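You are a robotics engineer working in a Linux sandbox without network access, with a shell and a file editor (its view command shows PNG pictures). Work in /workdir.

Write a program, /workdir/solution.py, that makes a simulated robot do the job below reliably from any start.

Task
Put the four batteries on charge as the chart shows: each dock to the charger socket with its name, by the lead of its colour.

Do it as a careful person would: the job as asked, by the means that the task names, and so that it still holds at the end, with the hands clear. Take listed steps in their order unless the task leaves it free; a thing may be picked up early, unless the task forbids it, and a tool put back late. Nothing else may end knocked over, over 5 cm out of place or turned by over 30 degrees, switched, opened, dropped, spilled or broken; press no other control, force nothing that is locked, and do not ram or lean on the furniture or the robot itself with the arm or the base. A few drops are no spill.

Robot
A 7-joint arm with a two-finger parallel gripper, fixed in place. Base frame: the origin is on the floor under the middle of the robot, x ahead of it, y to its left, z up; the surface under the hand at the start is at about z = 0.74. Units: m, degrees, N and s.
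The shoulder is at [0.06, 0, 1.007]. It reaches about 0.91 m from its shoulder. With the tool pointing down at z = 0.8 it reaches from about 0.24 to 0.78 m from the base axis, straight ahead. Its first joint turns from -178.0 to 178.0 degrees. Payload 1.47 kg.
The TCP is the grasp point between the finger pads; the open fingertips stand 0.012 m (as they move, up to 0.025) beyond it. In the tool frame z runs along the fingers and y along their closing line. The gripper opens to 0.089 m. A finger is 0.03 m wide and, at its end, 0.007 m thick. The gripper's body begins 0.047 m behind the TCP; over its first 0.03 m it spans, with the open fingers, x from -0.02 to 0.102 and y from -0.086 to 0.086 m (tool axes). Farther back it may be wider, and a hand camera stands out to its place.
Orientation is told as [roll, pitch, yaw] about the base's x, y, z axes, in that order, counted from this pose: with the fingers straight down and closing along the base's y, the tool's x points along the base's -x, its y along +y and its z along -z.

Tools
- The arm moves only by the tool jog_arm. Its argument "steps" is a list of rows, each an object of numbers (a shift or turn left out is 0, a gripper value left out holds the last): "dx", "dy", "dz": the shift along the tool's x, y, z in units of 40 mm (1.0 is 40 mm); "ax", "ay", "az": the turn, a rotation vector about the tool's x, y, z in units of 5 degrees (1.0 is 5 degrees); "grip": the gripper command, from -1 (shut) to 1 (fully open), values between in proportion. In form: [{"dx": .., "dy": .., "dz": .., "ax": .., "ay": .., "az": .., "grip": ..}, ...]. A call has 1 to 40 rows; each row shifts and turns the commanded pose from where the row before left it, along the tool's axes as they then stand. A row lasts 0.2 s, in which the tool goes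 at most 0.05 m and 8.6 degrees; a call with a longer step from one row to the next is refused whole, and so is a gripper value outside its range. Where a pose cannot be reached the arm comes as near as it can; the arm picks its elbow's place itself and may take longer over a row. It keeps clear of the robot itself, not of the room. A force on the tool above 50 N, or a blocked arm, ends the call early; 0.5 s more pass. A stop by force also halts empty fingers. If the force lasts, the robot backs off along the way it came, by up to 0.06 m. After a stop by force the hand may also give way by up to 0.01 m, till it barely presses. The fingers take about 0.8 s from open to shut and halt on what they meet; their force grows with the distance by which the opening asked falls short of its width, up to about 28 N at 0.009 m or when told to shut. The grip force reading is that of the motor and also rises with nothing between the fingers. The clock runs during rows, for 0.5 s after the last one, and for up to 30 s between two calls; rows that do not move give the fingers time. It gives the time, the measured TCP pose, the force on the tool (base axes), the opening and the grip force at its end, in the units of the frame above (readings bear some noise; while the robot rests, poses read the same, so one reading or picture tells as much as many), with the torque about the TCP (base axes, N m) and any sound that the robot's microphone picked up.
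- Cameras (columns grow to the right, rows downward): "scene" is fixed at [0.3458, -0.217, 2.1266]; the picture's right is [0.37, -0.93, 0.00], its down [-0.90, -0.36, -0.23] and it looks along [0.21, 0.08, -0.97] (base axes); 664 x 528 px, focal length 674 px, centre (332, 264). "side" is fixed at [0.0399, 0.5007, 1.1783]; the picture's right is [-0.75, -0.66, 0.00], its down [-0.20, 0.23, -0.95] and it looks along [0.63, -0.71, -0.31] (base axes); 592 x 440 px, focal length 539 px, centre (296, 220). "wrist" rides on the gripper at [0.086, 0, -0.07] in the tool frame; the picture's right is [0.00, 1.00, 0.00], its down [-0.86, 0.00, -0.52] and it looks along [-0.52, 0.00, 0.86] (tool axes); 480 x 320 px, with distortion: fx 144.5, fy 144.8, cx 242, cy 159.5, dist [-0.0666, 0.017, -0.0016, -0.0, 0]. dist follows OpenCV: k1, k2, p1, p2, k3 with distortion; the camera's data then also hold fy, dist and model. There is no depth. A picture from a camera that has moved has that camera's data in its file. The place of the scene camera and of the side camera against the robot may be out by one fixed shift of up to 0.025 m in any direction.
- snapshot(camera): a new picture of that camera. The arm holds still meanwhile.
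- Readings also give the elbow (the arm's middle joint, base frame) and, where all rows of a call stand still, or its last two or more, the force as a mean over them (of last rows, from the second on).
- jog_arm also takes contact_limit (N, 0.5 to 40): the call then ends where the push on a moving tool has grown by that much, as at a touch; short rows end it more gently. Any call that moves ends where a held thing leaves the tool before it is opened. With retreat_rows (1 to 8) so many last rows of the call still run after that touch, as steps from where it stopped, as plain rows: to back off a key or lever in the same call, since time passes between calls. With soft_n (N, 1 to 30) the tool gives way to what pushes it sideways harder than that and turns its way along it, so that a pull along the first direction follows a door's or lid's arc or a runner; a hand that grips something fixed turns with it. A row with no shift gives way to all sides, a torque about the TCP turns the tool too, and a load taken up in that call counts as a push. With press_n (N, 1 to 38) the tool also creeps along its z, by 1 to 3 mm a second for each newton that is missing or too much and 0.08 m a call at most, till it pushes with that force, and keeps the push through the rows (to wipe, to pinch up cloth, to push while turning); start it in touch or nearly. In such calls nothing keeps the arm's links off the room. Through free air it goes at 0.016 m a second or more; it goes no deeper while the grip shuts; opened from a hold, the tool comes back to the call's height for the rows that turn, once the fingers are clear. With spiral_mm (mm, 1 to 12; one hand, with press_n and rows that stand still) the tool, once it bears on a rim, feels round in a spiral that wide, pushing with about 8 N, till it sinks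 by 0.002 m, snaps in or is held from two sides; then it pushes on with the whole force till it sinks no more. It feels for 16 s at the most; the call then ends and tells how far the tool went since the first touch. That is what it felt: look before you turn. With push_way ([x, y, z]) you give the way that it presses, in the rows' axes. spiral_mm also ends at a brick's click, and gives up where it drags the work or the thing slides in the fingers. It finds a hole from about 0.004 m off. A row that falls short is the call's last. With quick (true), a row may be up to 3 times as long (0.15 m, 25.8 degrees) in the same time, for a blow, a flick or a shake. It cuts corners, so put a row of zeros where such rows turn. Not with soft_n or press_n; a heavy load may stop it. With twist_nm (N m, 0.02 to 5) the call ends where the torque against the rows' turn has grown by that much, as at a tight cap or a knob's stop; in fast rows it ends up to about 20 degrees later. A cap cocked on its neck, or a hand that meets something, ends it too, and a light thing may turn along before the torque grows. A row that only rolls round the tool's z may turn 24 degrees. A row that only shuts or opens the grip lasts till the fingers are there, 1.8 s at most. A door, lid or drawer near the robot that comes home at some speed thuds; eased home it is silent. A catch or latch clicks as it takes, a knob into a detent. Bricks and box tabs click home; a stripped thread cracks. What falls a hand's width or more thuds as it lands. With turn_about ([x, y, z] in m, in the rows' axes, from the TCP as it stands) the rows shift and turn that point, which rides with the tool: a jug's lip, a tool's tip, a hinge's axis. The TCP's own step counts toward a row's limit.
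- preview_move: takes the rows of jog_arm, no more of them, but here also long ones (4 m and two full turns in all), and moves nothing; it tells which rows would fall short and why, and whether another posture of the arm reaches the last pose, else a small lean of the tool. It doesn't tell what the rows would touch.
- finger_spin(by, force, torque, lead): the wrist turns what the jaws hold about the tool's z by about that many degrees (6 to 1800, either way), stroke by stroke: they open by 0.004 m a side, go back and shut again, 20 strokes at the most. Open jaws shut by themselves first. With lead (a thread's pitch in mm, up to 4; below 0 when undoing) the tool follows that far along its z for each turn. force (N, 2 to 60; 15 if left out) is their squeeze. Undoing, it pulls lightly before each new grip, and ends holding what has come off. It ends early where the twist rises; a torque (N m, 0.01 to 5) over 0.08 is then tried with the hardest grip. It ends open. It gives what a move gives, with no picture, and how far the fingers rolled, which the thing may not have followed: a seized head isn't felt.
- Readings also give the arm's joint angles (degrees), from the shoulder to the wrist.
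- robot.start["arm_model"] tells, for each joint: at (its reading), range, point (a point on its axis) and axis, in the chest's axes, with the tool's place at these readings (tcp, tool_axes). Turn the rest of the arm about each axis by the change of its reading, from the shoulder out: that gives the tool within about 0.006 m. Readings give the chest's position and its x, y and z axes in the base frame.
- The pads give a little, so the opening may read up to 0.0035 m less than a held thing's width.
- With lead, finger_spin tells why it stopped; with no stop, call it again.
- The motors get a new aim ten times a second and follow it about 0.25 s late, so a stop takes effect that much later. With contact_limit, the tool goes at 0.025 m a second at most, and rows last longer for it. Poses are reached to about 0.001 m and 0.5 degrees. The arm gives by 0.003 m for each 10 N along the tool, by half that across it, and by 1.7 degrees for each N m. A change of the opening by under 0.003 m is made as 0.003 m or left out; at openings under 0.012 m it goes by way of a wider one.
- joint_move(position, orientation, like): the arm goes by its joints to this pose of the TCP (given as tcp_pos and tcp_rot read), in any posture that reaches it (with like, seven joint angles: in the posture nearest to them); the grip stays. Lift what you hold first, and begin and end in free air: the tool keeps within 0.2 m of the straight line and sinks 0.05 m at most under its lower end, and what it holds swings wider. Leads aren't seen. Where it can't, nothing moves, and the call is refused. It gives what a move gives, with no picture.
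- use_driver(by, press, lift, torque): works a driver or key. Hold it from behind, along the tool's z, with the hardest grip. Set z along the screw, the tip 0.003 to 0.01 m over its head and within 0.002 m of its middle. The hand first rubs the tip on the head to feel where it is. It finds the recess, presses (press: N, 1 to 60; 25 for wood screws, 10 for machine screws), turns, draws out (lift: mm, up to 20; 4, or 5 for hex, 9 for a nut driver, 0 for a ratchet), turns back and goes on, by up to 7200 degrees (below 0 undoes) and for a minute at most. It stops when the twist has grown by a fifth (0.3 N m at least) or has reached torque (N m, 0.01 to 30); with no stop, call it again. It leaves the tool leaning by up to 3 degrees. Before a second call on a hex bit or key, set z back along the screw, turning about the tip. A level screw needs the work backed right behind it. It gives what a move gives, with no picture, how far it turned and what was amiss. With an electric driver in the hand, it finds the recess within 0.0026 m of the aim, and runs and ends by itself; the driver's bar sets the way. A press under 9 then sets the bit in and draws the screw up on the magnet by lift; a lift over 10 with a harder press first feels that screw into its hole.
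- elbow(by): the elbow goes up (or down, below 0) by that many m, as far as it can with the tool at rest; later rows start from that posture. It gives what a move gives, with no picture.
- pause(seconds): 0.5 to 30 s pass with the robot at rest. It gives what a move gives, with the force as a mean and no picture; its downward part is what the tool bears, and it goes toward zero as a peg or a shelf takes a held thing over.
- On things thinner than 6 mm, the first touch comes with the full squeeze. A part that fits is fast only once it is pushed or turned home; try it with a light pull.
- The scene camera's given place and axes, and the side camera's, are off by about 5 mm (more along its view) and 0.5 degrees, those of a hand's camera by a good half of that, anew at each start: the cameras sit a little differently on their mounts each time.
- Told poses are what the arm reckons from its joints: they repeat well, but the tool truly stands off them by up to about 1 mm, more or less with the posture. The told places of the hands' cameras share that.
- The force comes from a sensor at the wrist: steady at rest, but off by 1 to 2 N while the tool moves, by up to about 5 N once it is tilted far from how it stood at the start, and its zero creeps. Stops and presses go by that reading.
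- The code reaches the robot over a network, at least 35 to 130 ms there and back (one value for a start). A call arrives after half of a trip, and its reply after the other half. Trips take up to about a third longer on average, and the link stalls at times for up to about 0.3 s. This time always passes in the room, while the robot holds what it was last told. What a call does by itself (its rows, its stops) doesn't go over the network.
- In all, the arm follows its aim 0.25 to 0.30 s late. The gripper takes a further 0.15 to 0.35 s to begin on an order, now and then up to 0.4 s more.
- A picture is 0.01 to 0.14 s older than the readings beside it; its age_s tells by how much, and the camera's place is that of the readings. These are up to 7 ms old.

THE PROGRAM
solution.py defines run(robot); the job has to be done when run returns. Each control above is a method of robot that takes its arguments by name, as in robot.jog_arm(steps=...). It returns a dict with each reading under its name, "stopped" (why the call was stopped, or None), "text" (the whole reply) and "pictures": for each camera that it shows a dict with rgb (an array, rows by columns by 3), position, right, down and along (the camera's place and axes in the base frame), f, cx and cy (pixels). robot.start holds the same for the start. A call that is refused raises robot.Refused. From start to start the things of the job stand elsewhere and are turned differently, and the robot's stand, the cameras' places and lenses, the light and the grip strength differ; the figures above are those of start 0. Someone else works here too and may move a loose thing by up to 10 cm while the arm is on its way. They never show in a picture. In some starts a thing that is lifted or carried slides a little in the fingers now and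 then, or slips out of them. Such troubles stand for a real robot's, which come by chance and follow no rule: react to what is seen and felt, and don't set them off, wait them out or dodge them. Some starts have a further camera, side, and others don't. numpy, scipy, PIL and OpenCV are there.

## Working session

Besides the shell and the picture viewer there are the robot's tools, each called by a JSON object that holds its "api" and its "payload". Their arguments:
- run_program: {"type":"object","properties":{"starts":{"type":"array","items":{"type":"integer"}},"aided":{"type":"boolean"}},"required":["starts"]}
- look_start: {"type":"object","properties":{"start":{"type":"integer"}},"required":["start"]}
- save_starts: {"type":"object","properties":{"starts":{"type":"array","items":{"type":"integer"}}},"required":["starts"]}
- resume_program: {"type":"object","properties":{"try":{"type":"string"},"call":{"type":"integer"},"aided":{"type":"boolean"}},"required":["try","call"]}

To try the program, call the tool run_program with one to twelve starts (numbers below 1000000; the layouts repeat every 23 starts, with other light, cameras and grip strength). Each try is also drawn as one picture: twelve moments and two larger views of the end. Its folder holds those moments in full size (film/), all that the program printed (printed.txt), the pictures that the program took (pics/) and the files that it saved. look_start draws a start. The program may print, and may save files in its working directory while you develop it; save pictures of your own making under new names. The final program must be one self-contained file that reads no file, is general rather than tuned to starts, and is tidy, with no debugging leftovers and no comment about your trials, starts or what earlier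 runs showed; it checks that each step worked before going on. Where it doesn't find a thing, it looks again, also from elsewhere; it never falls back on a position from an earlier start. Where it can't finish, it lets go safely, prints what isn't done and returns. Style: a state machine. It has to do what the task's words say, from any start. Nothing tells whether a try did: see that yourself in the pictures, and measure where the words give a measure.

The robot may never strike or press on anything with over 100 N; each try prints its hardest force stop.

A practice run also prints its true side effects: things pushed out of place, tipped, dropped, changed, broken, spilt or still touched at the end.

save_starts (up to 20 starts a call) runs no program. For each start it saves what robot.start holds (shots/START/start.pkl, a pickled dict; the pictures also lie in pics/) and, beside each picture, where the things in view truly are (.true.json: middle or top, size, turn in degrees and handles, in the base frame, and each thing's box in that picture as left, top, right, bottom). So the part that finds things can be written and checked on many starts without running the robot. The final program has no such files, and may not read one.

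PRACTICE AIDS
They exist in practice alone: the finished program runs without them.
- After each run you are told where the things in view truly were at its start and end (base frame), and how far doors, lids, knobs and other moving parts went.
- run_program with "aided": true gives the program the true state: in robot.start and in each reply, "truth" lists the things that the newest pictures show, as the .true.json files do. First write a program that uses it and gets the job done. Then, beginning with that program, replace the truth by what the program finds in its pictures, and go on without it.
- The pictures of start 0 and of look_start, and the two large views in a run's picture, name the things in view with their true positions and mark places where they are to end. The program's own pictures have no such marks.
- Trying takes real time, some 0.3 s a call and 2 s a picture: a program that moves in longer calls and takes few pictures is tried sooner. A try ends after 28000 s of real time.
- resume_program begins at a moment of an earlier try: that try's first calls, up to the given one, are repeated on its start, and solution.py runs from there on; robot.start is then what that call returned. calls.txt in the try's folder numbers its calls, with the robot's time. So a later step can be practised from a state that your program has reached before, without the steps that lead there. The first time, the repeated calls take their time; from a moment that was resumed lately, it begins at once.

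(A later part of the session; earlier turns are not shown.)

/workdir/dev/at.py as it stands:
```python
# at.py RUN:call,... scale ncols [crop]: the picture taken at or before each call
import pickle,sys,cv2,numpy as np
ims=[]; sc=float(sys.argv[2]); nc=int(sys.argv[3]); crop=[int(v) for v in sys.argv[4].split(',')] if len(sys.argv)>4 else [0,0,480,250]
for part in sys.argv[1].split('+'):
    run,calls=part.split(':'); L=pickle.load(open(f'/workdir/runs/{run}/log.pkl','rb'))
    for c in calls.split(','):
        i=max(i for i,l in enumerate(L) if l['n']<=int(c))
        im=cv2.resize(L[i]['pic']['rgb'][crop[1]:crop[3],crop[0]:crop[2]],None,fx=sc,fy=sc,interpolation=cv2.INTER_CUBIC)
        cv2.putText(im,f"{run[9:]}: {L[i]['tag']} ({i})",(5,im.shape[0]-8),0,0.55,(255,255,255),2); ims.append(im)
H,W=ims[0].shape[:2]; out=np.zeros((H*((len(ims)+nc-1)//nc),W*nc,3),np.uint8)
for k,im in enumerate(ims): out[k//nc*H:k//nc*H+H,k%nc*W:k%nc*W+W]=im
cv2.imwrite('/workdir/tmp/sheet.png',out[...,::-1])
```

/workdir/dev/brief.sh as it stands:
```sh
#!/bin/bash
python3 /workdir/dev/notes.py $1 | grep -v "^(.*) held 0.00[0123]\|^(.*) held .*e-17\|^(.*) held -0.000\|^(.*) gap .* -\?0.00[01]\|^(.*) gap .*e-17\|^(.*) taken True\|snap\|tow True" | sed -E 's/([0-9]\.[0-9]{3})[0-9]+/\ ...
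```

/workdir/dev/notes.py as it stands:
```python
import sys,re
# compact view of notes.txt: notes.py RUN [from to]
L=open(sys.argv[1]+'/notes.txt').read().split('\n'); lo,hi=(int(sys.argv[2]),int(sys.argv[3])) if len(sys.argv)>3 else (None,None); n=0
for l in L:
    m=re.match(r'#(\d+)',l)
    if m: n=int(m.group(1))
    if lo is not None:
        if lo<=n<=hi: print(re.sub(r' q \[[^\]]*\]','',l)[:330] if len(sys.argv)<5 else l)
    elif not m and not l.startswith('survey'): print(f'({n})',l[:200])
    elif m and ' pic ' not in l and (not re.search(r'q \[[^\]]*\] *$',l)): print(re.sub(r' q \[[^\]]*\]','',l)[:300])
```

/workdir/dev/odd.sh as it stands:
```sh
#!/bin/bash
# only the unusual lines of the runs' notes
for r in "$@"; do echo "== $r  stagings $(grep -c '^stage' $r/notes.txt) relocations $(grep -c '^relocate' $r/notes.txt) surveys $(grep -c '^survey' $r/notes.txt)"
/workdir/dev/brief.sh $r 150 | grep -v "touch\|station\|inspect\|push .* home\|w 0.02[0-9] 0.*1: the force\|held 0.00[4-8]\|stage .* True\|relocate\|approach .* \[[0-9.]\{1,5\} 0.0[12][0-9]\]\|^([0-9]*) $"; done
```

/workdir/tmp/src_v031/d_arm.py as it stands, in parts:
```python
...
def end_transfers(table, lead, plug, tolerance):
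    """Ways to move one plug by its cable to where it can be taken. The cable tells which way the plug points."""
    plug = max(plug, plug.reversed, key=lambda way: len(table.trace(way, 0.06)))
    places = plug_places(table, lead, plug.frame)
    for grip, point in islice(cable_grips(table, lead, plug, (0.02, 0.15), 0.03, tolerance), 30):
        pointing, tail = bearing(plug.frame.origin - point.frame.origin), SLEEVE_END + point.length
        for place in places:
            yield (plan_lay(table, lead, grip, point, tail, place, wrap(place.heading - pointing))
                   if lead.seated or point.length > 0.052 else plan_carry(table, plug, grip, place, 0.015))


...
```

{"api": "run_program", "payload": {"starts": [116,117,118,119,120,121,122,123,124,125,126,127]}}

```text
start 116: the program ran to its end; ended at 582 s after 313 calls; force stops 0; side effects: none; picture: runs/031_start116/film.png
truly, at the start (base frame, m): red lead middle [0.472, -0.035, 0.743]; red plug middle [0.578, -0.018, 0.746], turned -97.0 degrees; red plug middle [0.57, -0.078, 0.746], turned -97.0 degrees; blue lead middle [0.481, 0.178, 0.743]; blue plug middle [0.57, 0.238, 0.746], turned -72.0 degrees; blue plug middle [0.588, 0.181, 0.746], turned -72.0 degrees; yellow lead middle [0.525, -0.199, 0.743]; yellow plug middle [0.631, -0.182, 0.746], turned -97.0 degrees; yellow plug middle [0.623, -0.242, 0.746], turned -97.0 degrees; green lead middle [0.503, 0.087, 0.743]; green plug middle [0.609, 0.104, 0.746], turned -97.0 degrees; green plug middle [0.601, 0.044, 0.746], turned -97.0 degrees
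truly, at the end (base frame, m): red lead middle [0.605, 0.15, 0.759]; red plug middle [0.701, 0.227, 0.776], turned -89.0 degrees; red plug middle [0.702, 0.07, 0.776], turned -90.0 degrees; blue lead middle [0.603, 0.065, 0.759]; blue plug middle [0.7, 0.139, 0.776], turned -89.0 degrees; blue plug middle [0.7, -0.01, 0.776], turned -91.0 degrees; yellow lead middle [0.604, -0.045, 0.758]; yellow plug middle [0.7, 0.03, 0.776], turned -89.0 degrees; yellow plug middle [0.702, -0.119, 0.776], turned -90.0 degrees; green lead middle [0.605, -0.129, 0.759]; green plug middle [0.702, -0.05, 0.776], turned -90.0 degrees; green plug middle [0.701, -0.207, 0.776], turned -90.0 degrees; orange t-shirt middle [0.557, 0.374, 0.777], its own corners (two of the hem, then the upper outer ends) [[0.577, 0.319, 0.743], [0.54, 0.373, 0.741], [0.574, 0.467, 0.741], [0.607, 0.395, 0.741]], the middle of its top edge [0.574, 0.413, 0.793], 17% lying open
All four docks are connected.

start 117: the program ran to its end; ended at 739 s after 414 calls; force stops 0; side effects: none; picture: runs/031_start117/film.png
truly, at the start (base frame, m): red lead middle [0.5, -0.128, 0.743]; red plug middle [0.606, -0.115, 0.747], turned -102.0 degrees; red plug middle [0.597, -0.174, 0.746], turned -100.0 degrees; blue lead middle [0.532, 0.113, 0.743]; blue plug middle [0.639, 0.119, 0.746], turned -103.0 degrees; blue plug middle [0.625, 0.06, 0.746], turned -103.0 degrees; yellow lead middle [0.565, -0.28, 0.743]; yellow plug middle [0.673, -0.271, 0.746], turned -102.0 degrees; yellow plug middle [0.661, -0.33, 0.746], turned -102.0 degrees; green lead middle [0.569, -0.065, 0.744]; green plug middle [0.642, 0.016, 0.746], turned -58.0 degrees; green plug middle [0.671, -0.036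, 0.746], turned -57.0 degrees
truly, at the end (base frame, m): red lead middle [0.605, 0.05, 0.759]; red plug middle [0.7, 0.127, 0.776], turned -90.0 degrees; red plug middle [0.701, -0.03, 0.777], turned -90.0 degrees; blue lead middle [0.616, -0.066, 0.761]; blue plug middle [0.701, 0.039, 0.776], turned -88.0 degrees; blue plug middle [0.701, -0.111, 0.776], turned -87.0 degrees; yellow lead middle [0.606, -0.154, 0.756]; yellow plug middle [0.701, -0.071, 0.775], turned -87.0 degrees; yellow plug middle [0.702, -0.219, 0.776], turned -90.0 degrees; green lead middle [0.605, -0.226, 0.765]; green plug middle [0.701, -0.307, 0.776], turned 91.0 degrees; green plug middle [0.701, -0.15, 0.776], turned 90.0 degrees; orange t-shirt middle [0.557, 0.274, 0.777], its own corners (two of the hem, then the upper outer ends) [[0.577, 0.219, 0.743], [0.54, 0.273, 0.741], [0.574, 0.367, 0.741], [0.607, 0.295, 0.741]], the middle of its top edge [0.574, 0.313, 0.793], 17% lying open
All four docks are connected.

start 118: the program ran to its end; ended at 480 s after 288 calls; force stops 0; side effects: none; picture: runs/031_start118/film.png
truly, at the start (base frame, m): red lead middle [0.482, -0.25, 0.743]; red plug middle [0.574, -0.194, 0.746], turned -75.0 degrees; red plug middle [0.59, -0.252, 0.746], turned -75.0 degrees; blue lead middle [0.554, 0.031, 0.743]; blue plug middle [0.652, 0.076, 0.746], turned -82.0 degrees; blue plug middle [0.661, 0.017, 0.746], turned -82.0 degrees; yellow lead middle [0.465, -0.35, 0.743]; yellow plug middle [0.557, -0.295, 0.746], turned -75.0 degrees; yellow plug middle [0.572, -0.353, 0.746], turned -75.0 degrees; green lead middle [0.561, -0.14, 0.743]; green plug middle [0.669, -0.133, 0.746], turned -102.0 degrees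; green plug middle [0.656, -0.191, 0.746], turned -102.0 degrees
truly, at the end (base frame, m): red lead middle [0.604, -0.001, 0.76]; red plug middle [0.7, 0.077, 0.776], turned -89.0 degrees; red plug middle [0.7, -0.08, 0.777], turned -90.0 degrees; blue lead middle [0.605, -0.085, 0.758]; blue plug middle [0.702, -0.011, 0.776], turned -90.0 degrees; blue plug middle [0.701, -0.16, 0.776], turned -91.0 degrees; yellow lead middle [0.604, -0.193, 0.759]; yellow plug middle [0.701, -0.12, 0.776], turned -89.0 degrees; yellow plug middle [0.702, -0.269, 0.776], turned -90.0 degrees; green lead middle [0.605, -0.28, 0.759]; green plug middle [0.701, -0.2, 0.776], turned -90.0 degrees; green plug middle [0.702, -0.357, 0.776], turned -90.0 degrees; orange t-shirt middle [0.557, 0.224, 0.777], its own corners (two of the hem, then the upper outer ends) [[0.577, 0.169, 0.743], [0.54, 0.223, 0.741], [0.574, 0.317, 0.741], [0.607, 0.245, 0.741]], the middle of its top edge [0.574, 0.263, 0.793], 17% lying open
All four docks are connected.

start 119: the program ran to its end; ended at 684 s after 354 calls; force stops 0; side effects: none; picture: runs/031_start119/film.png
truly, at the start (base frame, m): red lead middle [0.53, -0.088, 0.743]; red plug middle [0.637, -0.099, 0.746], turned -112.0 degrees; red plug middle [0.615, -0.154, 0.746], turned -112.0 degrees; blue lead middle [0.439, 0.096, 0.743]; blue plug middle [0.543, 0.123, 0.746], turned -92.0 degrees; blue plug middle [0.541, 0.063, 0.746], turned -92.0 degrees; yellow lead middle [0.534, -0.35, 0.743]; yellow plug middle [0.617, -0.291, 0.746], turned -61.0 degrees; yellow plug middle [0.645, -0.344, 0.746], turned -61.0 degrees; green lead middle [0.562, 0.021, 0.747]; green plug middle [0.672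, 0.03, 0.746], turned -107.0 degrees; green plug middle [0.654, -0.028, 0.746], turned -107.0 degrees; orange t-shirt middle [0.557, 0.274, 0.777], its own corners (two of the hem, then the upper outer ends) [[0.577, 0.219, 0.743], [0.54, 0.273, 0.741], [0.574, 0.367, 0.741], [0.607, 0.295, 0.741]], the middle of its top edge [0.574, 0.313, 0.793], 17% lying open
truly, at the end (base frame, m): red lead middle [0.605, 0.049, 0.76]; red plug middle [0.7, 0.127, 0.776], turned -90.0 degrees; red plug middle [0.701, -0.03, 0.777], turned -90.0 degrees; blue lead middle [0.603, -0.037, 0.758]; blue plug middle [0.7, 0.039, 0.775], turned -89.0 degrees; blue plug middle [0.701, -0.11, 0.776], turned -90.0 degrees; yellow lead middle [0.605, -0.136, 0.76]; yellow plug middle [0.702, -0.07, 0.776], turned -89.0 degrees; yellow plug middle [0.701, -0.219, 0.776], turned -90.0 degrees; green lead middle [0.606, -0.233, 0.763]; green plug middle [0.702, -0.15, 0.776], turned -90.0 degrees; green plug middle [0.702, -0.307, 0.776], turned -90.0 degrees; orange t-shirt middle [0.557, 0.274, 0.777], its own corners (two of the hem, then the upper outer ends) [[0.577, 0.219, 0.743], [0.54, 0.273, 0.741], [0.574, 0.367, 0.741], [0.607, 0.295, 0.741]], the middle of its top edge [0.574, 0.313, 0.793], 17% lying open
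All four docks are connected.

start 120: the program ran to its end; ended at 545 s after 306 calls; force stops 0; side effects: none; picture: runs/031_start120/film.png
truly, at the start (base frame, m): red lead middle [0.515, -0.11, 0.744]; red plug middle [0.621, -0.125, 0.746], turned -116.0 degrees; red plug middle [0.597, -0.18, 0.746], turned -113.0 degrees; blue lead middle [0.544, 0.103, 0.743]; blue plug middle [0.646, 0.138, 0.746], turned -87.0 degrees; blue plug middle [0.649, 0.078, 0.746], turned -87.0 degrees; yellow lead middle [0.532, -0.281, 0.743]; yellow plug middle [0.632, -0.24, 0.746], turned -84.0 degrees; yellow plug middle [0.638, -0.3, 0.746], turned -84.0 degrees; green lead middle [0.484, -0.096, 0.744]; green plug middle [0.559, -0.018, 0.747], turned -59.0 degrees; green plug middle [0.588, -0.07, 0.747], turned -61.0 degrees
truly, at the end (base frame, m): red lead middle [0.605, 0.05, 0.759]; red plug middle [0.701, 0.127, 0.776], turned -90.0 degrees; red plug middle [0.702, -0.03, 0.776], turned -90.0 degrees; blue lead middle [0.603, -0.035, 0.757]; blue plug middle [0.7, 0.039, 0.776], turned -90.0 degrees; blue plug middle [0.7, -0.11, 0.775], turned -91.0 degrees; yellow lead middle [0.603, -0.144, 0.759]; yellow plug middle [0.701, -0.07, 0.776], turned -89.0 degrees; yellow plug middle [0.7, -0.219, 0.776], turned -91.0 degrees; green lead middle [0.641, -0.199, 0.766]; green plug middle [0.7, -0.306, 0.775], turned 35.0 degrees; green plug middle [0.7, -0.15, 0.776], turned -90.0 degrees; orange t-shirt middle [0.557, 0.274, 0.777], its own corners (two of the hem, then the upper outer ends) [[0.577, 0.219, 0.743], [0.54, 0.273, 0.741], [0.574, 0.367, 0.741], [0.607, 0.295, 0.741]], the middle of its top edge [0.574, 0.313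, 0.793], 17% lying open
All four docks are connected.

start 121: the program ran to its end; ended at 596 s after 322 calls; force stops 0; side effects: none; picture: runs/031_start121/film.png
truly, at the start (base frame, m): red lead middle [0.496, -0.191, 0.745]; red plug middle [0.586, -0.136, 0.747], turned -74.0 degrees; red plug middle [0.604, -0.187, 0.747], turned -74.0 degrees; blue lead middle [0.471, 0.124, 0.743]; blue plug middle [0.576, 0.096, 0.746], turned -121.0 degrees; blue plug middle [0.545, 0.045, 0.746], turned -121.0 degrees; yellow lead middle [0.562, -0.186, 0.743]; yellow plug middle [0.669, -0.196, 0.746], turned -114.0 degrees; yellow plug middle [0.647, -0.252, 0.746], turned -111.0 degrees; green lead middle [0.515, -0.021, 0.743]; green plug middle [0.622, -0.025, 0.746], turned -108.0 degrees; green plug middle [0.604, -0.082, 0.746], turned -108.0 degrees
truly, at the end (base frame, m): red lead middle [0.605, 0.049, 0.759]; red plug middle [0.701, 0.127, 0.776], turned -90.0 degrees; red plug middle [0.701, -0.03, 0.776], turned -90.0 degrees; blue lead middle [0.605, -0.036, 0.758]; blue plug middle [0.702, 0.039, 0.776], turned -89.0 degrees; blue plug middle [0.702, -0.11, 0.776], turned -90.0 degrees; yellow lead middle [0.603, -0.144, 0.758]; yellow plug middle [0.7, -0.07, 0.776], turned -89.0 degrees; yellow plug middle [0.7, -0.219, 0.776], turned -90.0 degrees; green lead middle [0.605, -0.233, 0.76]; green plug middle [0.701, -0.15, 0.776], turned -89.0 degrees; green plug middle [0.702, -0.307, 0.776], turned -90.0 degrees; orange t-shirt middle [0.557, 0.274, 0.777], its own corners (two of the hem, then the upper outer ends) [[0.577, 0.219, 0.743], [0.54, 0.273, 0.741], [0.575, 0.366, 0.741], [0.607, 0.295, 0.741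]], the middle of its top edge [0.574, 0.313, 0.793], 17% lying open
All four docks are connected.

start 122: the program ran to its end; ended at 750 s after 358 calls; force stops 0; side effects: none; picture: runs/031_start122/film.png
truly, at the start (base frame, m): red lead middle [0.568, -0.139, 0.744]; red plug middle [0.674, -0.118, 0.746], turned -95.0 degrees; red plug middle [0.668, -0.178, 0.746], turned -95.0 degrees; blue lead middle [0.466, 0.061, 0.743]; blue plug middle [0.566, 0.102, 0.746], turned -84.0 degrees; blue plug middle [0.572, 0.042, 0.746], turned -84.0 degrees; yellow lead middle [0.464, -0.289, 0.743]; yellow plug middle [0.549, -0.223, 0.746], turned -69.0 degrees; yellow plug middle [0.571, -0.279, 0.746], turned -69.0 degrees; green lead middle [0.539, -0.093, 0.744]; green plug middle [0.611, -0.013, 0.746], turned -57.0 degrees; green plug middle [0.643, -0.063, 0.747], turned -59.0 degrees
truly, at the end (base frame, m): red lead middle [0.605, 0.046, 0.759]; red plug middle [0.701, 0.127, 0.776], turned -90.0 degrees; red plug middle [0.702, -0.03, 0.776], turned -90.0 degrees; blue lead middle [0.604, -0.034, 0.759]; blue plug middle [0.701, 0.039, 0.776], turned -90.0 degrees; blue plug middle [0.701, -0.11, 0.776], turned -90.0 degrees; yellow lead middle [0.605, -0.143, 0.758]; yellow plug middle [0.701, -0.07, 0.776], turned -89.0 degrees; yellow plug middle [0.701, -0.219, 0.777], turned -90.0 degrees; green lead middle [0.605, -0.228, 0.762]; green plug middle [0.701, -0.307, 0.776], turned 89.0 degrees; green plug middle [0.7, -0.15, 0.776], turned 90.0 degrees; orange t-shirt middle [0.557, 0.274, 0.777], its own corners (two of the hem, then the upper outer ends) [[0.577, 0.219, 0.743], [0.54, 0.273, 0.741], [0.574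, 0.367, 0.741], [0.607, 0.295, 0.741]], the middle of its top edge [0.574, 0.313, 0.793], 17% lying open
All four docks are connected.

start 123: the program ran to its end; ended at 576 s after 332 calls; force stops 0; side effects: none; picture: runs/031_start123/film.png
truly, at the start (base frame, m): red lead middle [0.479, -0.141, 0.743]; red plug middle [0.578, -0.1, 0.746], turned -84.0 degrees; red plug middle [0.585, -0.16, 0.746], turned -84.0 degrees; blue lead middle [0.522, 0.093, 0.743]; blue plug middle [0.627, 0.118, 0.746], turned -93.0 degrees; blue plug middle [0.624, 0.058, 0.746], turned -93.0 degrees; yellow lead middle [0.453, -0.267, 0.743]; yellow plug middle [0.546, -0.213, 0.746], turned -76.0 degrees; yellow plug middle [0.561, -0.271, 0.746], turned -76.0 degrees; green lead middle [0.562, -0.05, 0.743]; green plug middle [0.668, -0.049, 0.746], turned -103.0 degrees; green plug middle [0.655, -0.108, 0.746], turned -103.0 degrees
truly, at the end (base frame, m): red lead middle [0.605, 0.049, 0.759]; red plug middle [0.701, 0.127, 0.776], turned -89.0 degrees; red plug middle [0.702, -0.03, 0.776], turned -90.0 degrees; blue lead middle [0.604, -0.038, 0.758]; blue plug middle [0.701, 0.038, 0.776], turned -86.0 degrees; blue plug middle [0.701, -0.109, 0.776], turned -93.0 degrees; yellow lead middle [0.604, -0.144, 0.759]; yellow plug middle [0.701, -0.07, 0.776], turned -89.0 degrees; yellow plug middle [0.701, -0.219, 0.776], turned -90.0 degrees; green lead middle [0.605, -0.226, 0.76]; green plug middle [0.701, -0.15, 0.776], turned -90.0 degrees; green plug middle [0.701, -0.307, 0.776], turned -90.0 degrees; orange t-shirt middle [0.557, 0.274, 0.777], its own corners (two of the hem, then the upper outer ends) [[0.577, 0.219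, 0.743], [0.54, 0.273, 0.741], [0.575, 0.366, 0.741], [0.607, 0.295, 0.741]], the middle of its top edge [0.574, 0.313, 0.793], 17% lying open
All four docks are connected.

start 124: the program ran to its end; ended at 792 s after 387 calls; force stops 0; side effects: none; picture: runs/031_start124/film.png
truly, at the start (base frame, m): red lead middle [0.48, -0.061, 0.744]; red plug middle [0.574, -0.012, 0.746], turned -78.0 degrees; red plug middle [0.588, -0.065, 0.747], turned -78.0 degrees; blue lead middle [0.52, 0.254, 0.743]; blue plug middle [0.626, 0.236, 0.746], turned -116.0 degrees; blue plug middle [0.6, 0.182, 0.746], turned -116.0 degrees; yellow lead middle [0.469, -0.102, 0.744]; yellow plug middle [0.581, -0.146, 0.746], turned -120.0 degrees; yellow plug middle [0.503, -0.2, 0.746], turned -138.0 degrees; green lead middle [0.539, 0.025, 0.743]; green plug middle [0.635, 0.074, 0.746], turned -79.0 degrees; green plug middle [0.647, 0.016, 0.746], turned -79.0 degrees
truly, at the end (base frame, m): red lead middle [0.606, 0.145, 0.761]; red plug middle [0.702, 0.227, 0.776], turned -90.0 degrees; red plug middle [0.702, 0.07, 0.776], turned -90.0 degrees; blue lead middle [0.604, 0.065, 0.759]; blue plug middle [0.7, 0.139, 0.776], turned -90.0 degrees; blue plug middle [0.702, -0.01, 0.776], turned -90.0 degrees; yellow lead middle [0.605, -0.04, 0.759]; yellow plug middle [0.702, 0.03, 0.776], turned -90.0 degrees; yellow plug middle [0.701, -0.119, 0.776], turned -90.0 degrees; green lead middle [0.605, -0.129, 0.759]; green plug middle [0.7, -0.05, 0.776], turned -90.0 degrees; green plug middle [0.701, -0.207, 0.776], turned -90.0 degrees; orange t-shirt middle [0.557, 0.374, 0.777], its own corners (two of the hem, then the upper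 outer ends) [[0.577, 0.319, 0.743], [0.54, 0.373, 0.741], [0.575, 0.466, 0.741], [0.607, 0.395, 0.741]], the middle of its top edge [0.574, 0.413, 0.793], 17% lying open
All four docks are connected.

start 125: the program ran to its end; ended at 675 s after 351 calls; force stops 0; side effects: none; picture: runs/031_start125/film.png
truly, at the start (base frame, m): red lead middle [0.565, -0.228, 0.744]; red plug middle [0.643, -0.153, 0.746], turned -62.0 degrees; red plug middle [0.671, -0.207, 0.746], turned -63.0 degrees; blue lead middle [0.555, 0.08, 0.743]; blue plug middle [0.648, 0.135, 0.746], turned -75.0 degrees; blue plug middle [0.663, 0.077, 0.746], turned -75.0 degrees; yellow lead middle [0.489, -0.215, 0.743]; yellow plug middle [0.578, -0.154, 0.746], turned -72.0 degrees; yellow plug middle [0.597, -0.211, 0.746], turned -72.0 degrees; green lead middle [0.515, -0.005, 0.743]; green plug middle [0.623, -0.001, 0.746], turned -104.0 degrees; green plug middle [0.608, -0.059, 0.746], turned -104.0 degrees
truly, at the end (base frame, m): red lead middle [0.605, 0.05, 0.761]; red plug middle [0.7, -0.03, 0.776], turned 89.0 degrees; red plug middle [0.701, 0.127, 0.776], turned 90.0 degrees; blue lead middle [0.604, -0.035, 0.758]; blue plug middle [0.702, 0.039, 0.776], turned -89.0 degrees; blue plug middle [0.701, -0.109, 0.776], turned -91.0 degrees; yellow lead middle [0.604, -0.145, 0.759]; yellow plug middle [0.701, -0.07, 0.776], turned -89.0 degrees; yellow plug middle [0.702, -0.219, 0.776], turned -90.0 degrees; green lead middle [0.605, -0.227, 0.76]; green plug middle [0.702, -0.15, 0.777], turned -90.0 degrees; green plug middle [0.701, -0.307, 0.776], turned -91.0 degrees; orange t-shirt middle [0.557, 0.274, 0.777], its own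 corners (two of the hem, then the upper outer ends) [[0.577, 0.219, 0.743], [0.54, 0.273, 0.741], [0.574, 0.367, 0.741], [0.607, 0.295, 0.741]], the middle of its top edge [0.574, 0.313, 0.793], 17% lying open
All four docks are connected.

start 126: the program ran to its end; ended at 768 s after 372 calls; force stops 0; side effects: none; picture: runs/031_start126/film.png
truly, at the start (base frame, m): red lead middle [0.497, -0.21, 0.744]; red plug middle [0.578, -0.137, 0.747], turned -61.0 degrees; red plug middle [0.601, -0.191, 0.746], turned -67.0 degrees; blue lead middle [0.505, 0.1, 0.743]; blue plug middle [0.608, 0.132, 0.746], turned -89.0 degrees; blue plug middle [0.609, 0.072, 0.746], turned -89.0 degrees; yellow lead middle [0.553, -0.231, 0.744]; yellow plug middle [0.658, -0.26, 0.746], turned -122.0 degrees; yellow plug middle [0.623, -0.311, 0.746], turned -119.0 degrees; green lead middle [0.558, -0.129, 0.743]; green plug middle [0.644, -0.066, 0.746], turned -70.0 degrees; green plug middle [0.665, -0.122, 0.746], turned -70.0 degrees; orange t-shirt middle [0.557, 0.274, 0.777], its own corners (two of the hem, then the upper outer ends) [[0.577, 0.219, 0.743], [0.54, 0.273, 0.741], [0.574, 0.367, 0.741], [0.607, 0.295, 0.741]], the middle of its top edge [0.574, 0.313, 0.793], 17% lying open
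truly, at the end (base frame, m): red lead middle [0.605, 0.055, 0.761]; red plug middle [0.702, 0.127, 0.776], turned -90.0 degrees; red plug middle [0.701, -0.03, 0.776], turned -90.0 degrees; blue lead middle [0.604, -0.035, 0.758]; blue plug middle [0.701, 0.039, 0.776], turned -90.0 degrees; blue plug middle [0.7, -0.11, 0.775], turned -90.0 degrees; yellow lead middle [0.605, -0.141, 0.76]; yellow plug middle [0.702, -0.07, 0.776], turned -90.0 degrees; yellow plug middle [0.702, -0.219, 0.776], turned -90.0 degrees; green lead middle [0.605, -0.231, 0.758]; green plug middle [0.701, -0.15, 0.776], turned -90.0 degrees; green plug middle [0.701, -0.306, 0.776], turned -91.0 degrees; orange t-shirt middle [0.557, 0.274, 0.777], its own corners (two of the hem, then the upper outer ends) [[0.577, 0.219, 0.743], [0.54, 0.273, 0.741], [0.574, 0.367, 0.741], [0.607, 0.295, 0.741]], the middle of its top edge [0.574, 0.313, 0.793], 17% lying open
All four docks are connected.

start 127: the program ran to its end; ended at 759 s after 374 calls; force stops 0; side effects: none; picture: runs/031_start127/film.png
truly, at the start (base frame, m): red lead middle [0.543, -0.131, 0.743]; red plug middle [0.643, -0.089, 0.746], turned -83.0 degrees; red plug middle [0.649, -0.149, 0.746], turned -83.0 degrees; blue lead middle [0.487, 0.115, 0.743]; blue plug middle [0.595, 0.113, 0.746], turned -107.0 degrees; blue plug middle [0.577, 0.055, 0.747], turned -107.0 degrees; yellow lead middle [0.563, -0.321, 0.743]; yellow plug middle [0.668, -0.3, 0.746], turned -95.0 degrees; yellow plug middle [0.663, -0.36, 0.746], turned -95.0 degrees; green lead middle [0.57, 0.032, 0.743]; green plug middle [0.657, 0.098, 0.746], turned -100.0 degrees; green plug middle [0.646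, 0.039, 0.746], turned -100.0 degrees
truly, at the end (base frame, m): red lead middle [0.605, 0.048, 0.759]; red plug middle [0.701, 0.127, 0.776], turned -90.0 degrees; red plug middle [0.701, -0.03, 0.776], turned -90.0 degrees; blue lead middle [0.605, -0.035, 0.759]; blue plug middle [0.702, 0.039, 0.776], turned -90.0 degrees; blue plug middle [0.701, -0.11, 0.776], turned -90.0 degrees; yellow lead middle [0.604, -0.145, 0.757]; yellow plug middle [0.701, -0.07, 0.776], turned -89.0 degrees; yellow plug middle [0.701, -0.219, 0.775], turned -91.0 degrees; green lead middle [0.616, -0.251, 0.763]; green plug middle [0.701, -0.15, 0.777], turned -90.0 degrees; green plug middle [0.7, -0.307, 0.776], turned -91.0 degrees; orange t-shirt middle [0.557, 0.274, 0.777], its own corners (two of the hem, then the upper outer ends) [[0.577, 0.219, 0.743], [0.54, 0.273, 0.741], [0.575, 0.366, 0.741], [0.607, 0.295, 0.741]], the middle of its top edge [0.574, 0.313, 0.793], 17% lying open
All four docks are connected.
```

```bash
cd /workdir; dev/odd.sh runs/031_* | cut -c1-150 | grep -v "arrived$\|1: the force on the tool changed"
```

```text
== runs/031_start116  stagings 1 relocations 2 surveys 10
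(260) tow 35 True
== runs/031_start117  stagings 2 relocations 5 surveys 18
(38) approach yellow 0.02 [-0.042 -0.181] heading -10.9 1.063 None
(38) tow 35 True
(115) stage green for green False
(149) approach green -0.06 [-0.052 0.025] heading 31.9 0.978 None
(149) tow 35 False
(149) tow 52.5 False
(149) tow 87.5 False
(149) tow 140 False
(149) tow 280 False
(157) approach green -0.06 [-0.052 0.025] heading 31.9 0.979 None
(157) tow 45 False
(157) tow 67.5 False
(157) tow 112.5 False
(157) tow 180 False
(157) tow 360 False
(165) approach green -0.06 [-0.052 0.025] heading 32 0.978 None
(165) tow 55 False
(165) tow 82.5 False
(165) tow 137.5 False
(165) tow 220 False
(165) tow 440 False
(173) approach green -0.06 [-0.052 0.025] heading 32.21 0.974 None
(173) tow 65 False
(173) tow 97.5 False
(173) tow 162.5 False
(173) tow 260 False
(173) tow 520 True
#178 move t338 [0.591 -0.171 0.829] [-0.1 0.5 -117.7] F [1.3 2.4 -0.7] w 0.003 27.4  3: the force on the tool changed by as much as was asked; 
(275) gap red 0.217 0.002
(283) tow 35 True
(364) tow 105 True
#369 move t672 [0.643 -0.152 0.809] [-0.1 20.4 -140.8] F [-0.1 0.9 0.2] w 0.013 27.4  7: the force on the tool changed by as much as was asked; 
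#370 move t674 [0.644 -0.151 0.776] [-0.1 20.7 -140.5] F [-0.3 1.1 1.4] w 0.013 28.3  2: the force on the tool changed by as much as was asked; 
== runs/031_start118  stagings 1 relocations 1 surveys 9
== runs/031_start119  stagings 2 relocations 5 surveys 13
(39) approach yellow 0.02 [-0.097 -0.203] heading 30.23 1.06 None
(39) tow 35 True
(164) tow 35 True
(306) tow 35 True
== runs/031_start120  stagings 3 relocations 2 surveys 10
(241) stage green for green False
== runs/031_start121  stagings 2 relocations 3 surveys 11
(118) approach yellow 0.02 [-0.046 -0.106] heading -22.85 1.05 None
(118) tow 35 True
== runs/031_start122  stagings 4 relocations 5 surveys 13
(281) tow 35 True
== runs/031_start123  stagings 1 relocations 3 surveys 11
(230) tow 35 True
#235 move t414 [0.551 -0.043 0.808] [-0.2 0.3 177.3] F [2.4 0.7 -0.9] w 0.005 26.9  3: the force on the tool changed by as much as was asked; 
(240) snag [4.9 0.2 -0]
(283) tow 55 True
== runs/031_start124  stagings 4 relocations 5 surveys 15
(164) tow 55 True
#311 move t671 [0.343 0.150 0.768] [0.1 0 -90] F [-0.3 0.3 2.6] w 0.003 28.1  24: the force on the tool changed by as much as was asked; 
== runs/031_start125  stagings 2 relocations 4 surveys 12
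(39) approach blue -0.02 [-0.051 0.166] heading 15.35 1.053 None
(39) tow 35 True
(300) tow 35 True
== runs/031_start126  stagings 4 relocations 6 surveys 14
(117) tow 35 True
(291) tow 45 True
== runs/031_start127  stagings 3 relocations 6 surveys 14
(39) approach yellow 0.02 [-0.046 -0.210] heading -3.102 1.022 None
(39) tow 35 True
(241) tow 35 True
(325) tow 35 True
```

View /workdir/runs/031_start120/film.png

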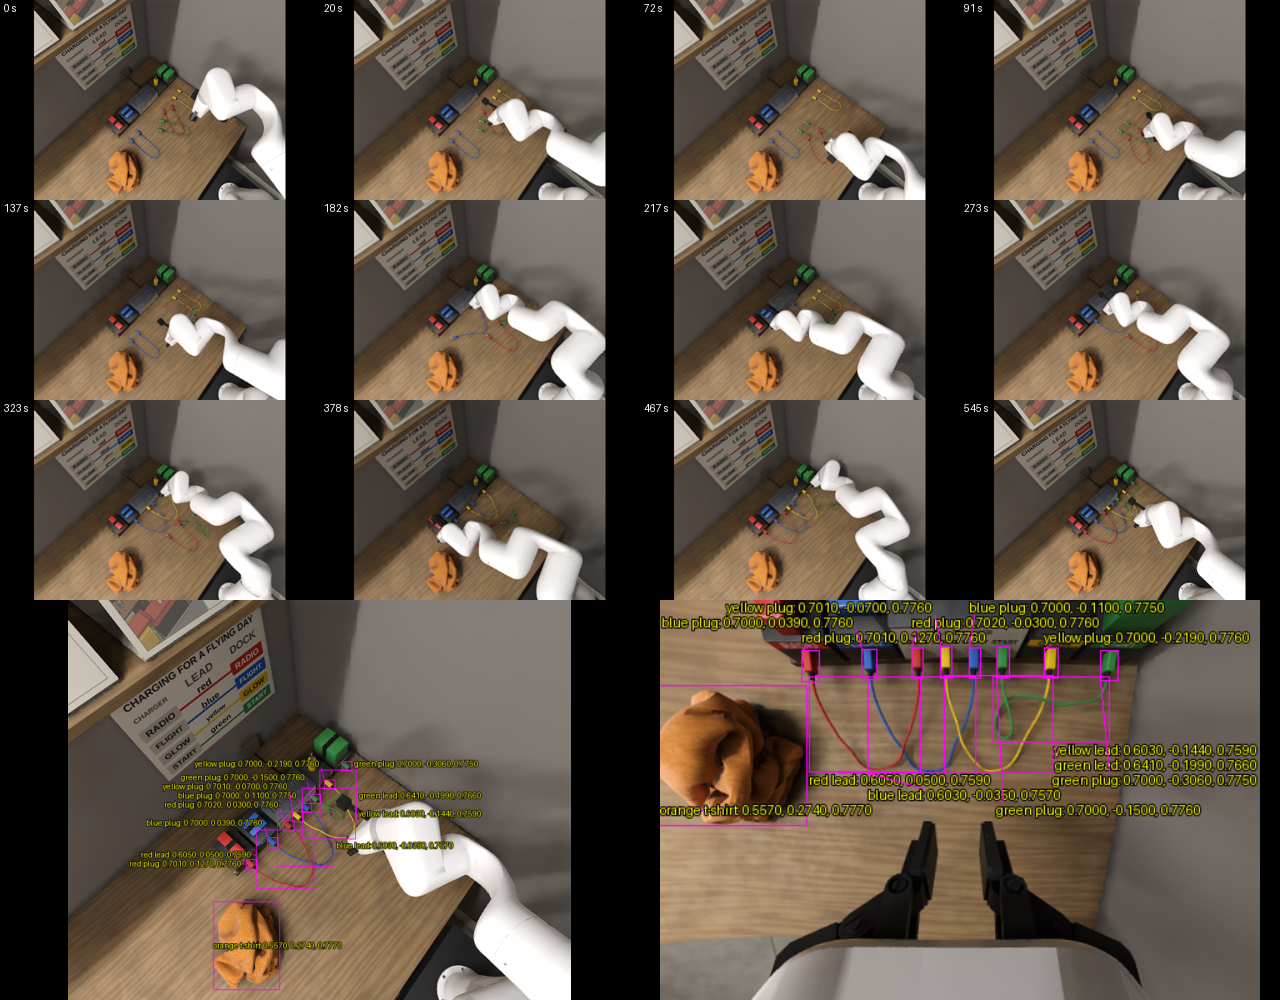

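```bash
cd /workdir; export OMP_NUM_THREADS=1; dev/brief.sh runs/031_start117 170 | sed -n '8,200p' | grep -v "tow .* False\|touch\|^#.*1: the force"; python3 dev/at.py 031_start117:113,117,145,149,191,283,364,385+031_start123:230 1.3 3
```

```text
(38) tow 35 True
(38) relocate yellow [-0.114 -0.167 0.026] -10.9 0.491 top 0.041 to [-0.153 -0.149 0.027] -0.081
(47) arrived
(55) approach yellow 0.02 [-0.077 -0.152] heading -1.952 1.059 [29.49 0.028]
(72) push yellow 0.02 home -0.4:0 0.3:3 0.8:5 2.1:6 3.6:8 4.2:12 4.9:14 6.7:15 8.8:15 [-14.8 1.1 3.7]
(86) approach yellow -0.129 [-0.062 -0.201] heading -56.87 1.077 [0 0.028]
(103) push yellow -0.129 home -1.7:0 0.7:0 2.1:2 2.9:4 4.4:6 5.0:8 5.8:10 8.8:10 10.3:11 [-10.8 2.3 2.5]
(115) stage green for green False
(117) approach green -0.217 [-0.069 0.098] heading 44.93 1.076 [0 0.028]
(135) push green -0.217 home -1.6:0 0.7:1 2.2:2 3.3:4 4.4:6 5.5:10 5.9:12 7.1:14 7.3:20 R [-7.5 1.2 -1.1]
(149) approach green -0.06 [-0.052 0.025] heading 31.9 0.978 None
(157) approach green -0.06 [-0.052 0.025] heading 31.9 0.979 None
(165) approach green -0.06 [-0.052 0.025] heading 32 0.978 None
(173) approach green -0.06 [-0.052 0.025] heading 32.21 0.974 None
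(173) tow 520 True
(173) relocate green [-0.148 -0.05 0.026] 62.21 519.7 top 0.169 to [-0.167 -0.139 0.028] 59.86
#178 move t338 [0.591 -0.171 0.829] [-0.1 0.5 -117.7] F [1.3 2.4 -0.7] w 0.003 27.4  3: the force on the tool changed by as much as was asked; 
(183) not arrived
(192) approach blue -0.02 [-0.089 0.149] heading -12.91 1.083 [0.372 0.028]
(209) push blue -0.02 home -1.0:-0 0.8:1 1.5:3 2.8:6 4.1:7 4.9:10 6.0:13 8.3:11 10.2:15 [-14.8 1.6 4.3]
(223) approach blue 0.129 [-0.075 0.186] heading 54.65 1.069 [0 0.028]
(239) push blue 0.129 home -1.7:0 0.2:2 1.3:4 2.5:6 3.6:9 4.4:12 7.1:10 8.9:11 [-11 -0.1 2.1]
(253) approach red 0.217 [-0.241 0.160] heading 17.08 1.013 [2.933 0.028]
(269) push red 0.217 home -1.4:2 -0.7:4 0.2:6 1.5:8 2.3:11 3.0:14 3.8:17 R [-11.4 0.5 1.9]
(275) gap red 0.217 0.002
(283) approach red 0.06 [-0.187 0.042] heading -12.01 1.015 [48.6 0.022]
(283) tow 35 True
(283) relocate red [-0.231 0.066 0.026] -72.01 5.125 top 0.141 to [-0.122 0.101 0.028] -80.06
(292) arrived
(300) approach red 0.06 [-0.105 0.052] heading -58.19 1.074 [0 0.028]
(319) push red 0.06 home -1.2:-0 0.6:-0 1.7:3 3.0:5 3.9:6 4.8:9 5.6:13 6.2:15 R 8.3:14 10.5:14 [-14.4 -1.1 2.8]
(334) approach green -0.06 [-0.085 0.019] heading 58.92 1.072 [18.64 0.025]
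(349) approach green -0.06 [-0.085 0.019] heading 61.14 1.073 [47.12 0.028]
(364) approach green -0.06 [-0.086 0.018] heading 61.4 1.074 [65.83 0.019]
(364) tow 105 True
(364) relocate green [-0.081 0.027 0.030] 61.4 0 top 0.069 to [-0.071 -0.073 0.031] 37.61
#369 move t672 [0.643 -0.152 0.809] [-0.1 20.4 -140.8] F [-0.1 0.9 0.2] w 0.013 27.4  7: the force on the tool changed by as much as was asked; 
#370 move t674 [0.644 -0.151 0.776] [-0.1 20.7 -140.5] F [-0.3 1.1 1.4] w 0.013 28.3  2: the force on the tool changed by as much as was asked; 
(374) not arrived
(383) approach green -0.06 [-0.077 -0.066] heading 41.5 1.065 [79.98 0.025]
(399) push green -0.06 home -1.2:-0 0.4:0 0.9:3 2.0:4 4.5:5 5.4:7 7.1:8 9.2:8 [-7.7 1.9 0.7]
(413) inspect {0.217:0.001 0.129:0.000 0.06:-2.949e-17 -0.02:0.000 0.02:0.001 -0.06:0.000 -0.129:-2.949e-17 -0.217:0.000}
(414) 
```

View /workdir/tmp/sheet.png

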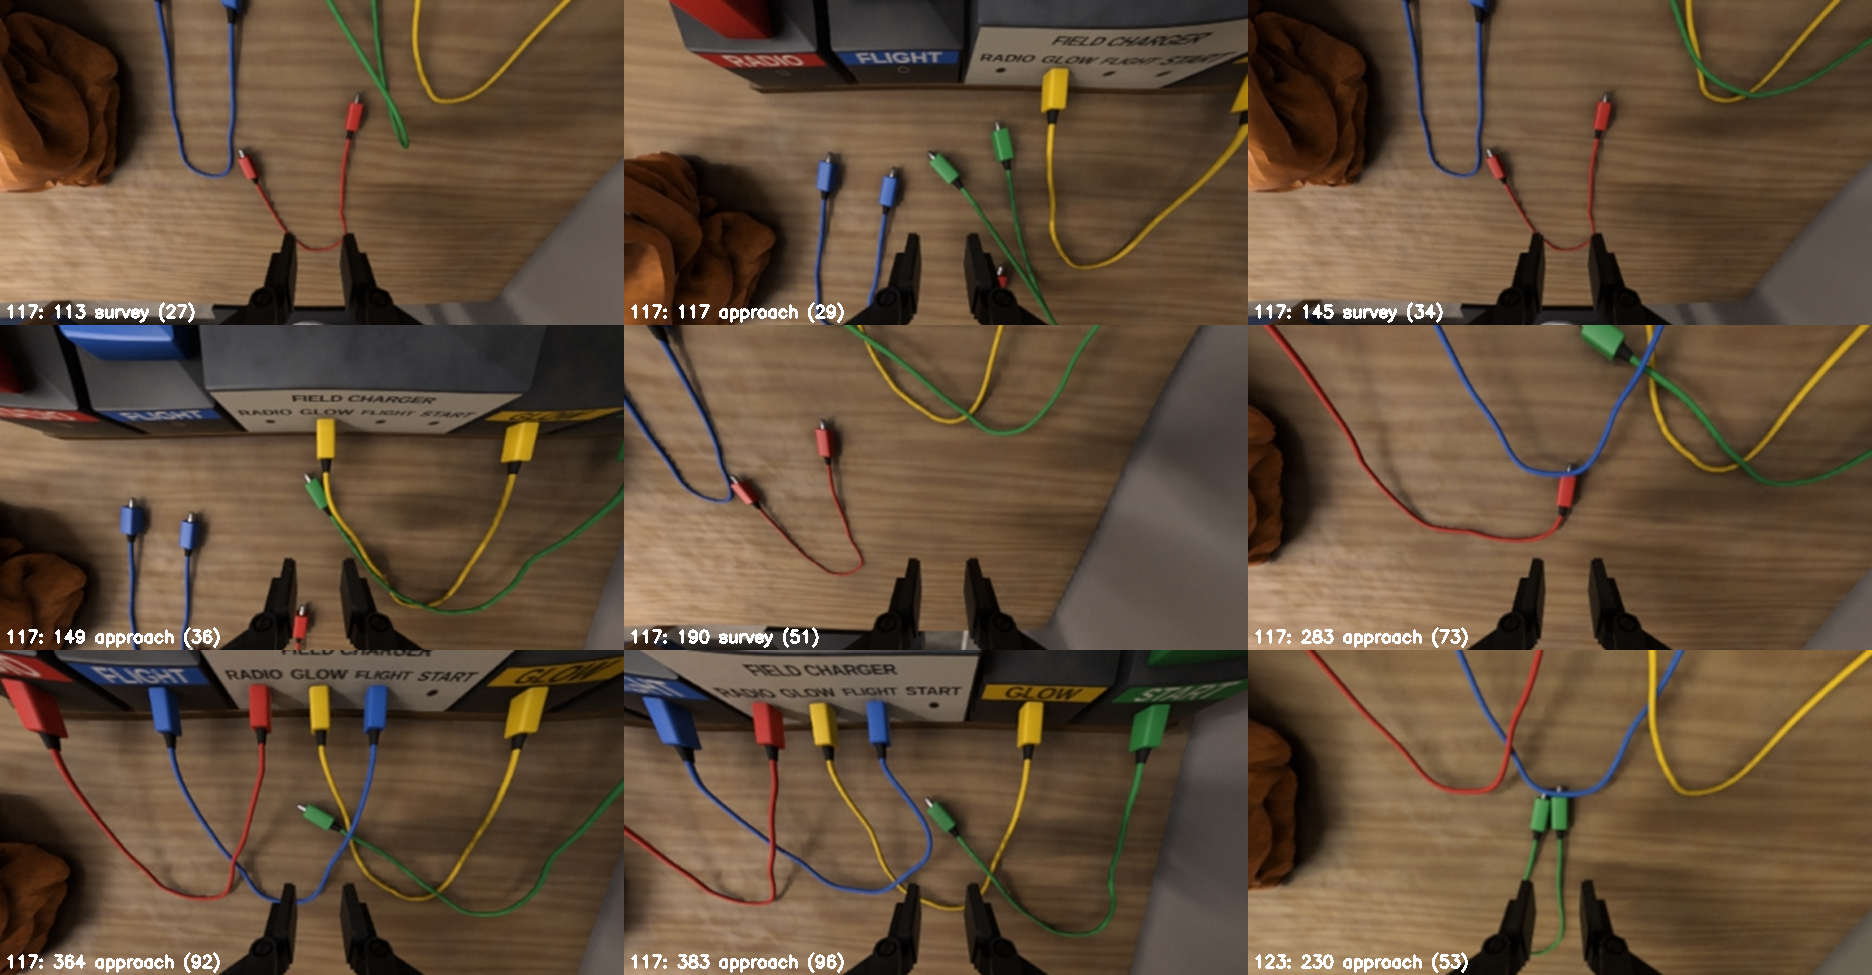

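```bash
cd /workdir; export OMP_NUM_THREADS=1; python3 dev/notes.py runs/031_start117 334 340 | cut -c1-170; python3 dev/notes.py runs/031_start117 349 355 | cut -c1-170; sed -i 's/cable_grips(table, lead, plug, (0.02, 0.15), 0.03, tolerance)/cable_grips(table, lead, plug, (0.02, 0.2), 0.03, tolerance)/' src/d_arm.py; python3 dev/replay.py runs/031_start117 147 | cut -c1-200; python3 dev/at.py 031_start117:334,349 2 2
```

```text
#334 pic 84 look<look<approach
approach green -0.06 [-0.08566 0.01948] heading 58.92 1.072 [18.64 0.025]
#335 jaws t607 [0.5658 -0.0698 0.8249] [0.1 20.1 180] F [-0.6 -0.2 0.7] w 0.0248 0 
#336 move t610 [0.6214 -0.0801 0.795] [0.1 20.2 -121] F [0.2 -0.5 0.6] w 0.0248 0 
#337 move t612 [0.6217 -0.0795 0.7737] [0.1 20.2 -120.9] F [0.6 0.2 2.3] w 0.0252 0.9 stopped in row 1: the force on the tool changed by as much as was asked; the command
#338 jaws t614 [0.6207 -0.08 0.7731] [0.1 20.2 -120.9] F [0.5 0.2 2.3] w 0.0252 0.6 
#339 move t614 [0.6129 -0.0912 0.8099] [0 20.2 -121] F [-0.7 0.1 0.2] w 0.0248 0.1 
#340 jaws t616 [0.6132 -0.0912 0.8101] [0 20.2 -121] F [-0.8 -0.1 0.3] w 0.03 0.1 
#349 pic 88 look<look<approach
approach green -0.06 [-0.08578 0.01953] heading 61.14 1.073 [47.12 0.028]
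#350 jaws t633 [0.5663 -0.0697 0.8241] [0.2 19.9 179.9] F [-0.9 -0.7 0.8] w 0.0268 0 
#351 move t636 [0.6198 -0.08 0.7953] [0.2 20.1 -118.6] F [-0.5 -0.4 0.5] w 0.0268 0 
#352 move t638 [0.621 -0.0791 0.7734] [0.4 20.2 -118.6] F [0.5 0.4 2.5] w 0.0272 0.4 stopped in row 1: the force on the tool changed by as much as was asked; the commande
#353 jaws t639 [0.6202 -0.0791 0.7732] [0 20.1 -118.7] F [1.2 0.1 3.5] w 0.0272 0.7 
#354 move t640 [0.6128 -0.0913 0.8107] [-0.1 20.1 -118.8] F [-0.5 -0.6 0.7] w 0.0268 0 
#355 jaws t642 [0.6133 -0.0919 0.8109] [-0.1 20.1 -118.8] F [-0.8 -0.7 0.9] w 0.03 0 
== 147
    survey 3 {'red': [(np.float64(-0.18718390512577462), np.float64(0.042114844746489084), -8.316014560678456, 1.0483159993509623, np.float64(-54.0)), (np.float64(-0.2413432882689894), np.float64(0.16
    touch {'green': ({'yellow'}, set())}
    approach green -0.06 [-0.052  0.025] heading 31.898982025597125 0.9781150196145827 None
    tow 35.0 False
    tow 52.5 False
    tow 87.5 False
    tow 140.0 False
    tow 280.0 False
   -> survey 4.4 s
```

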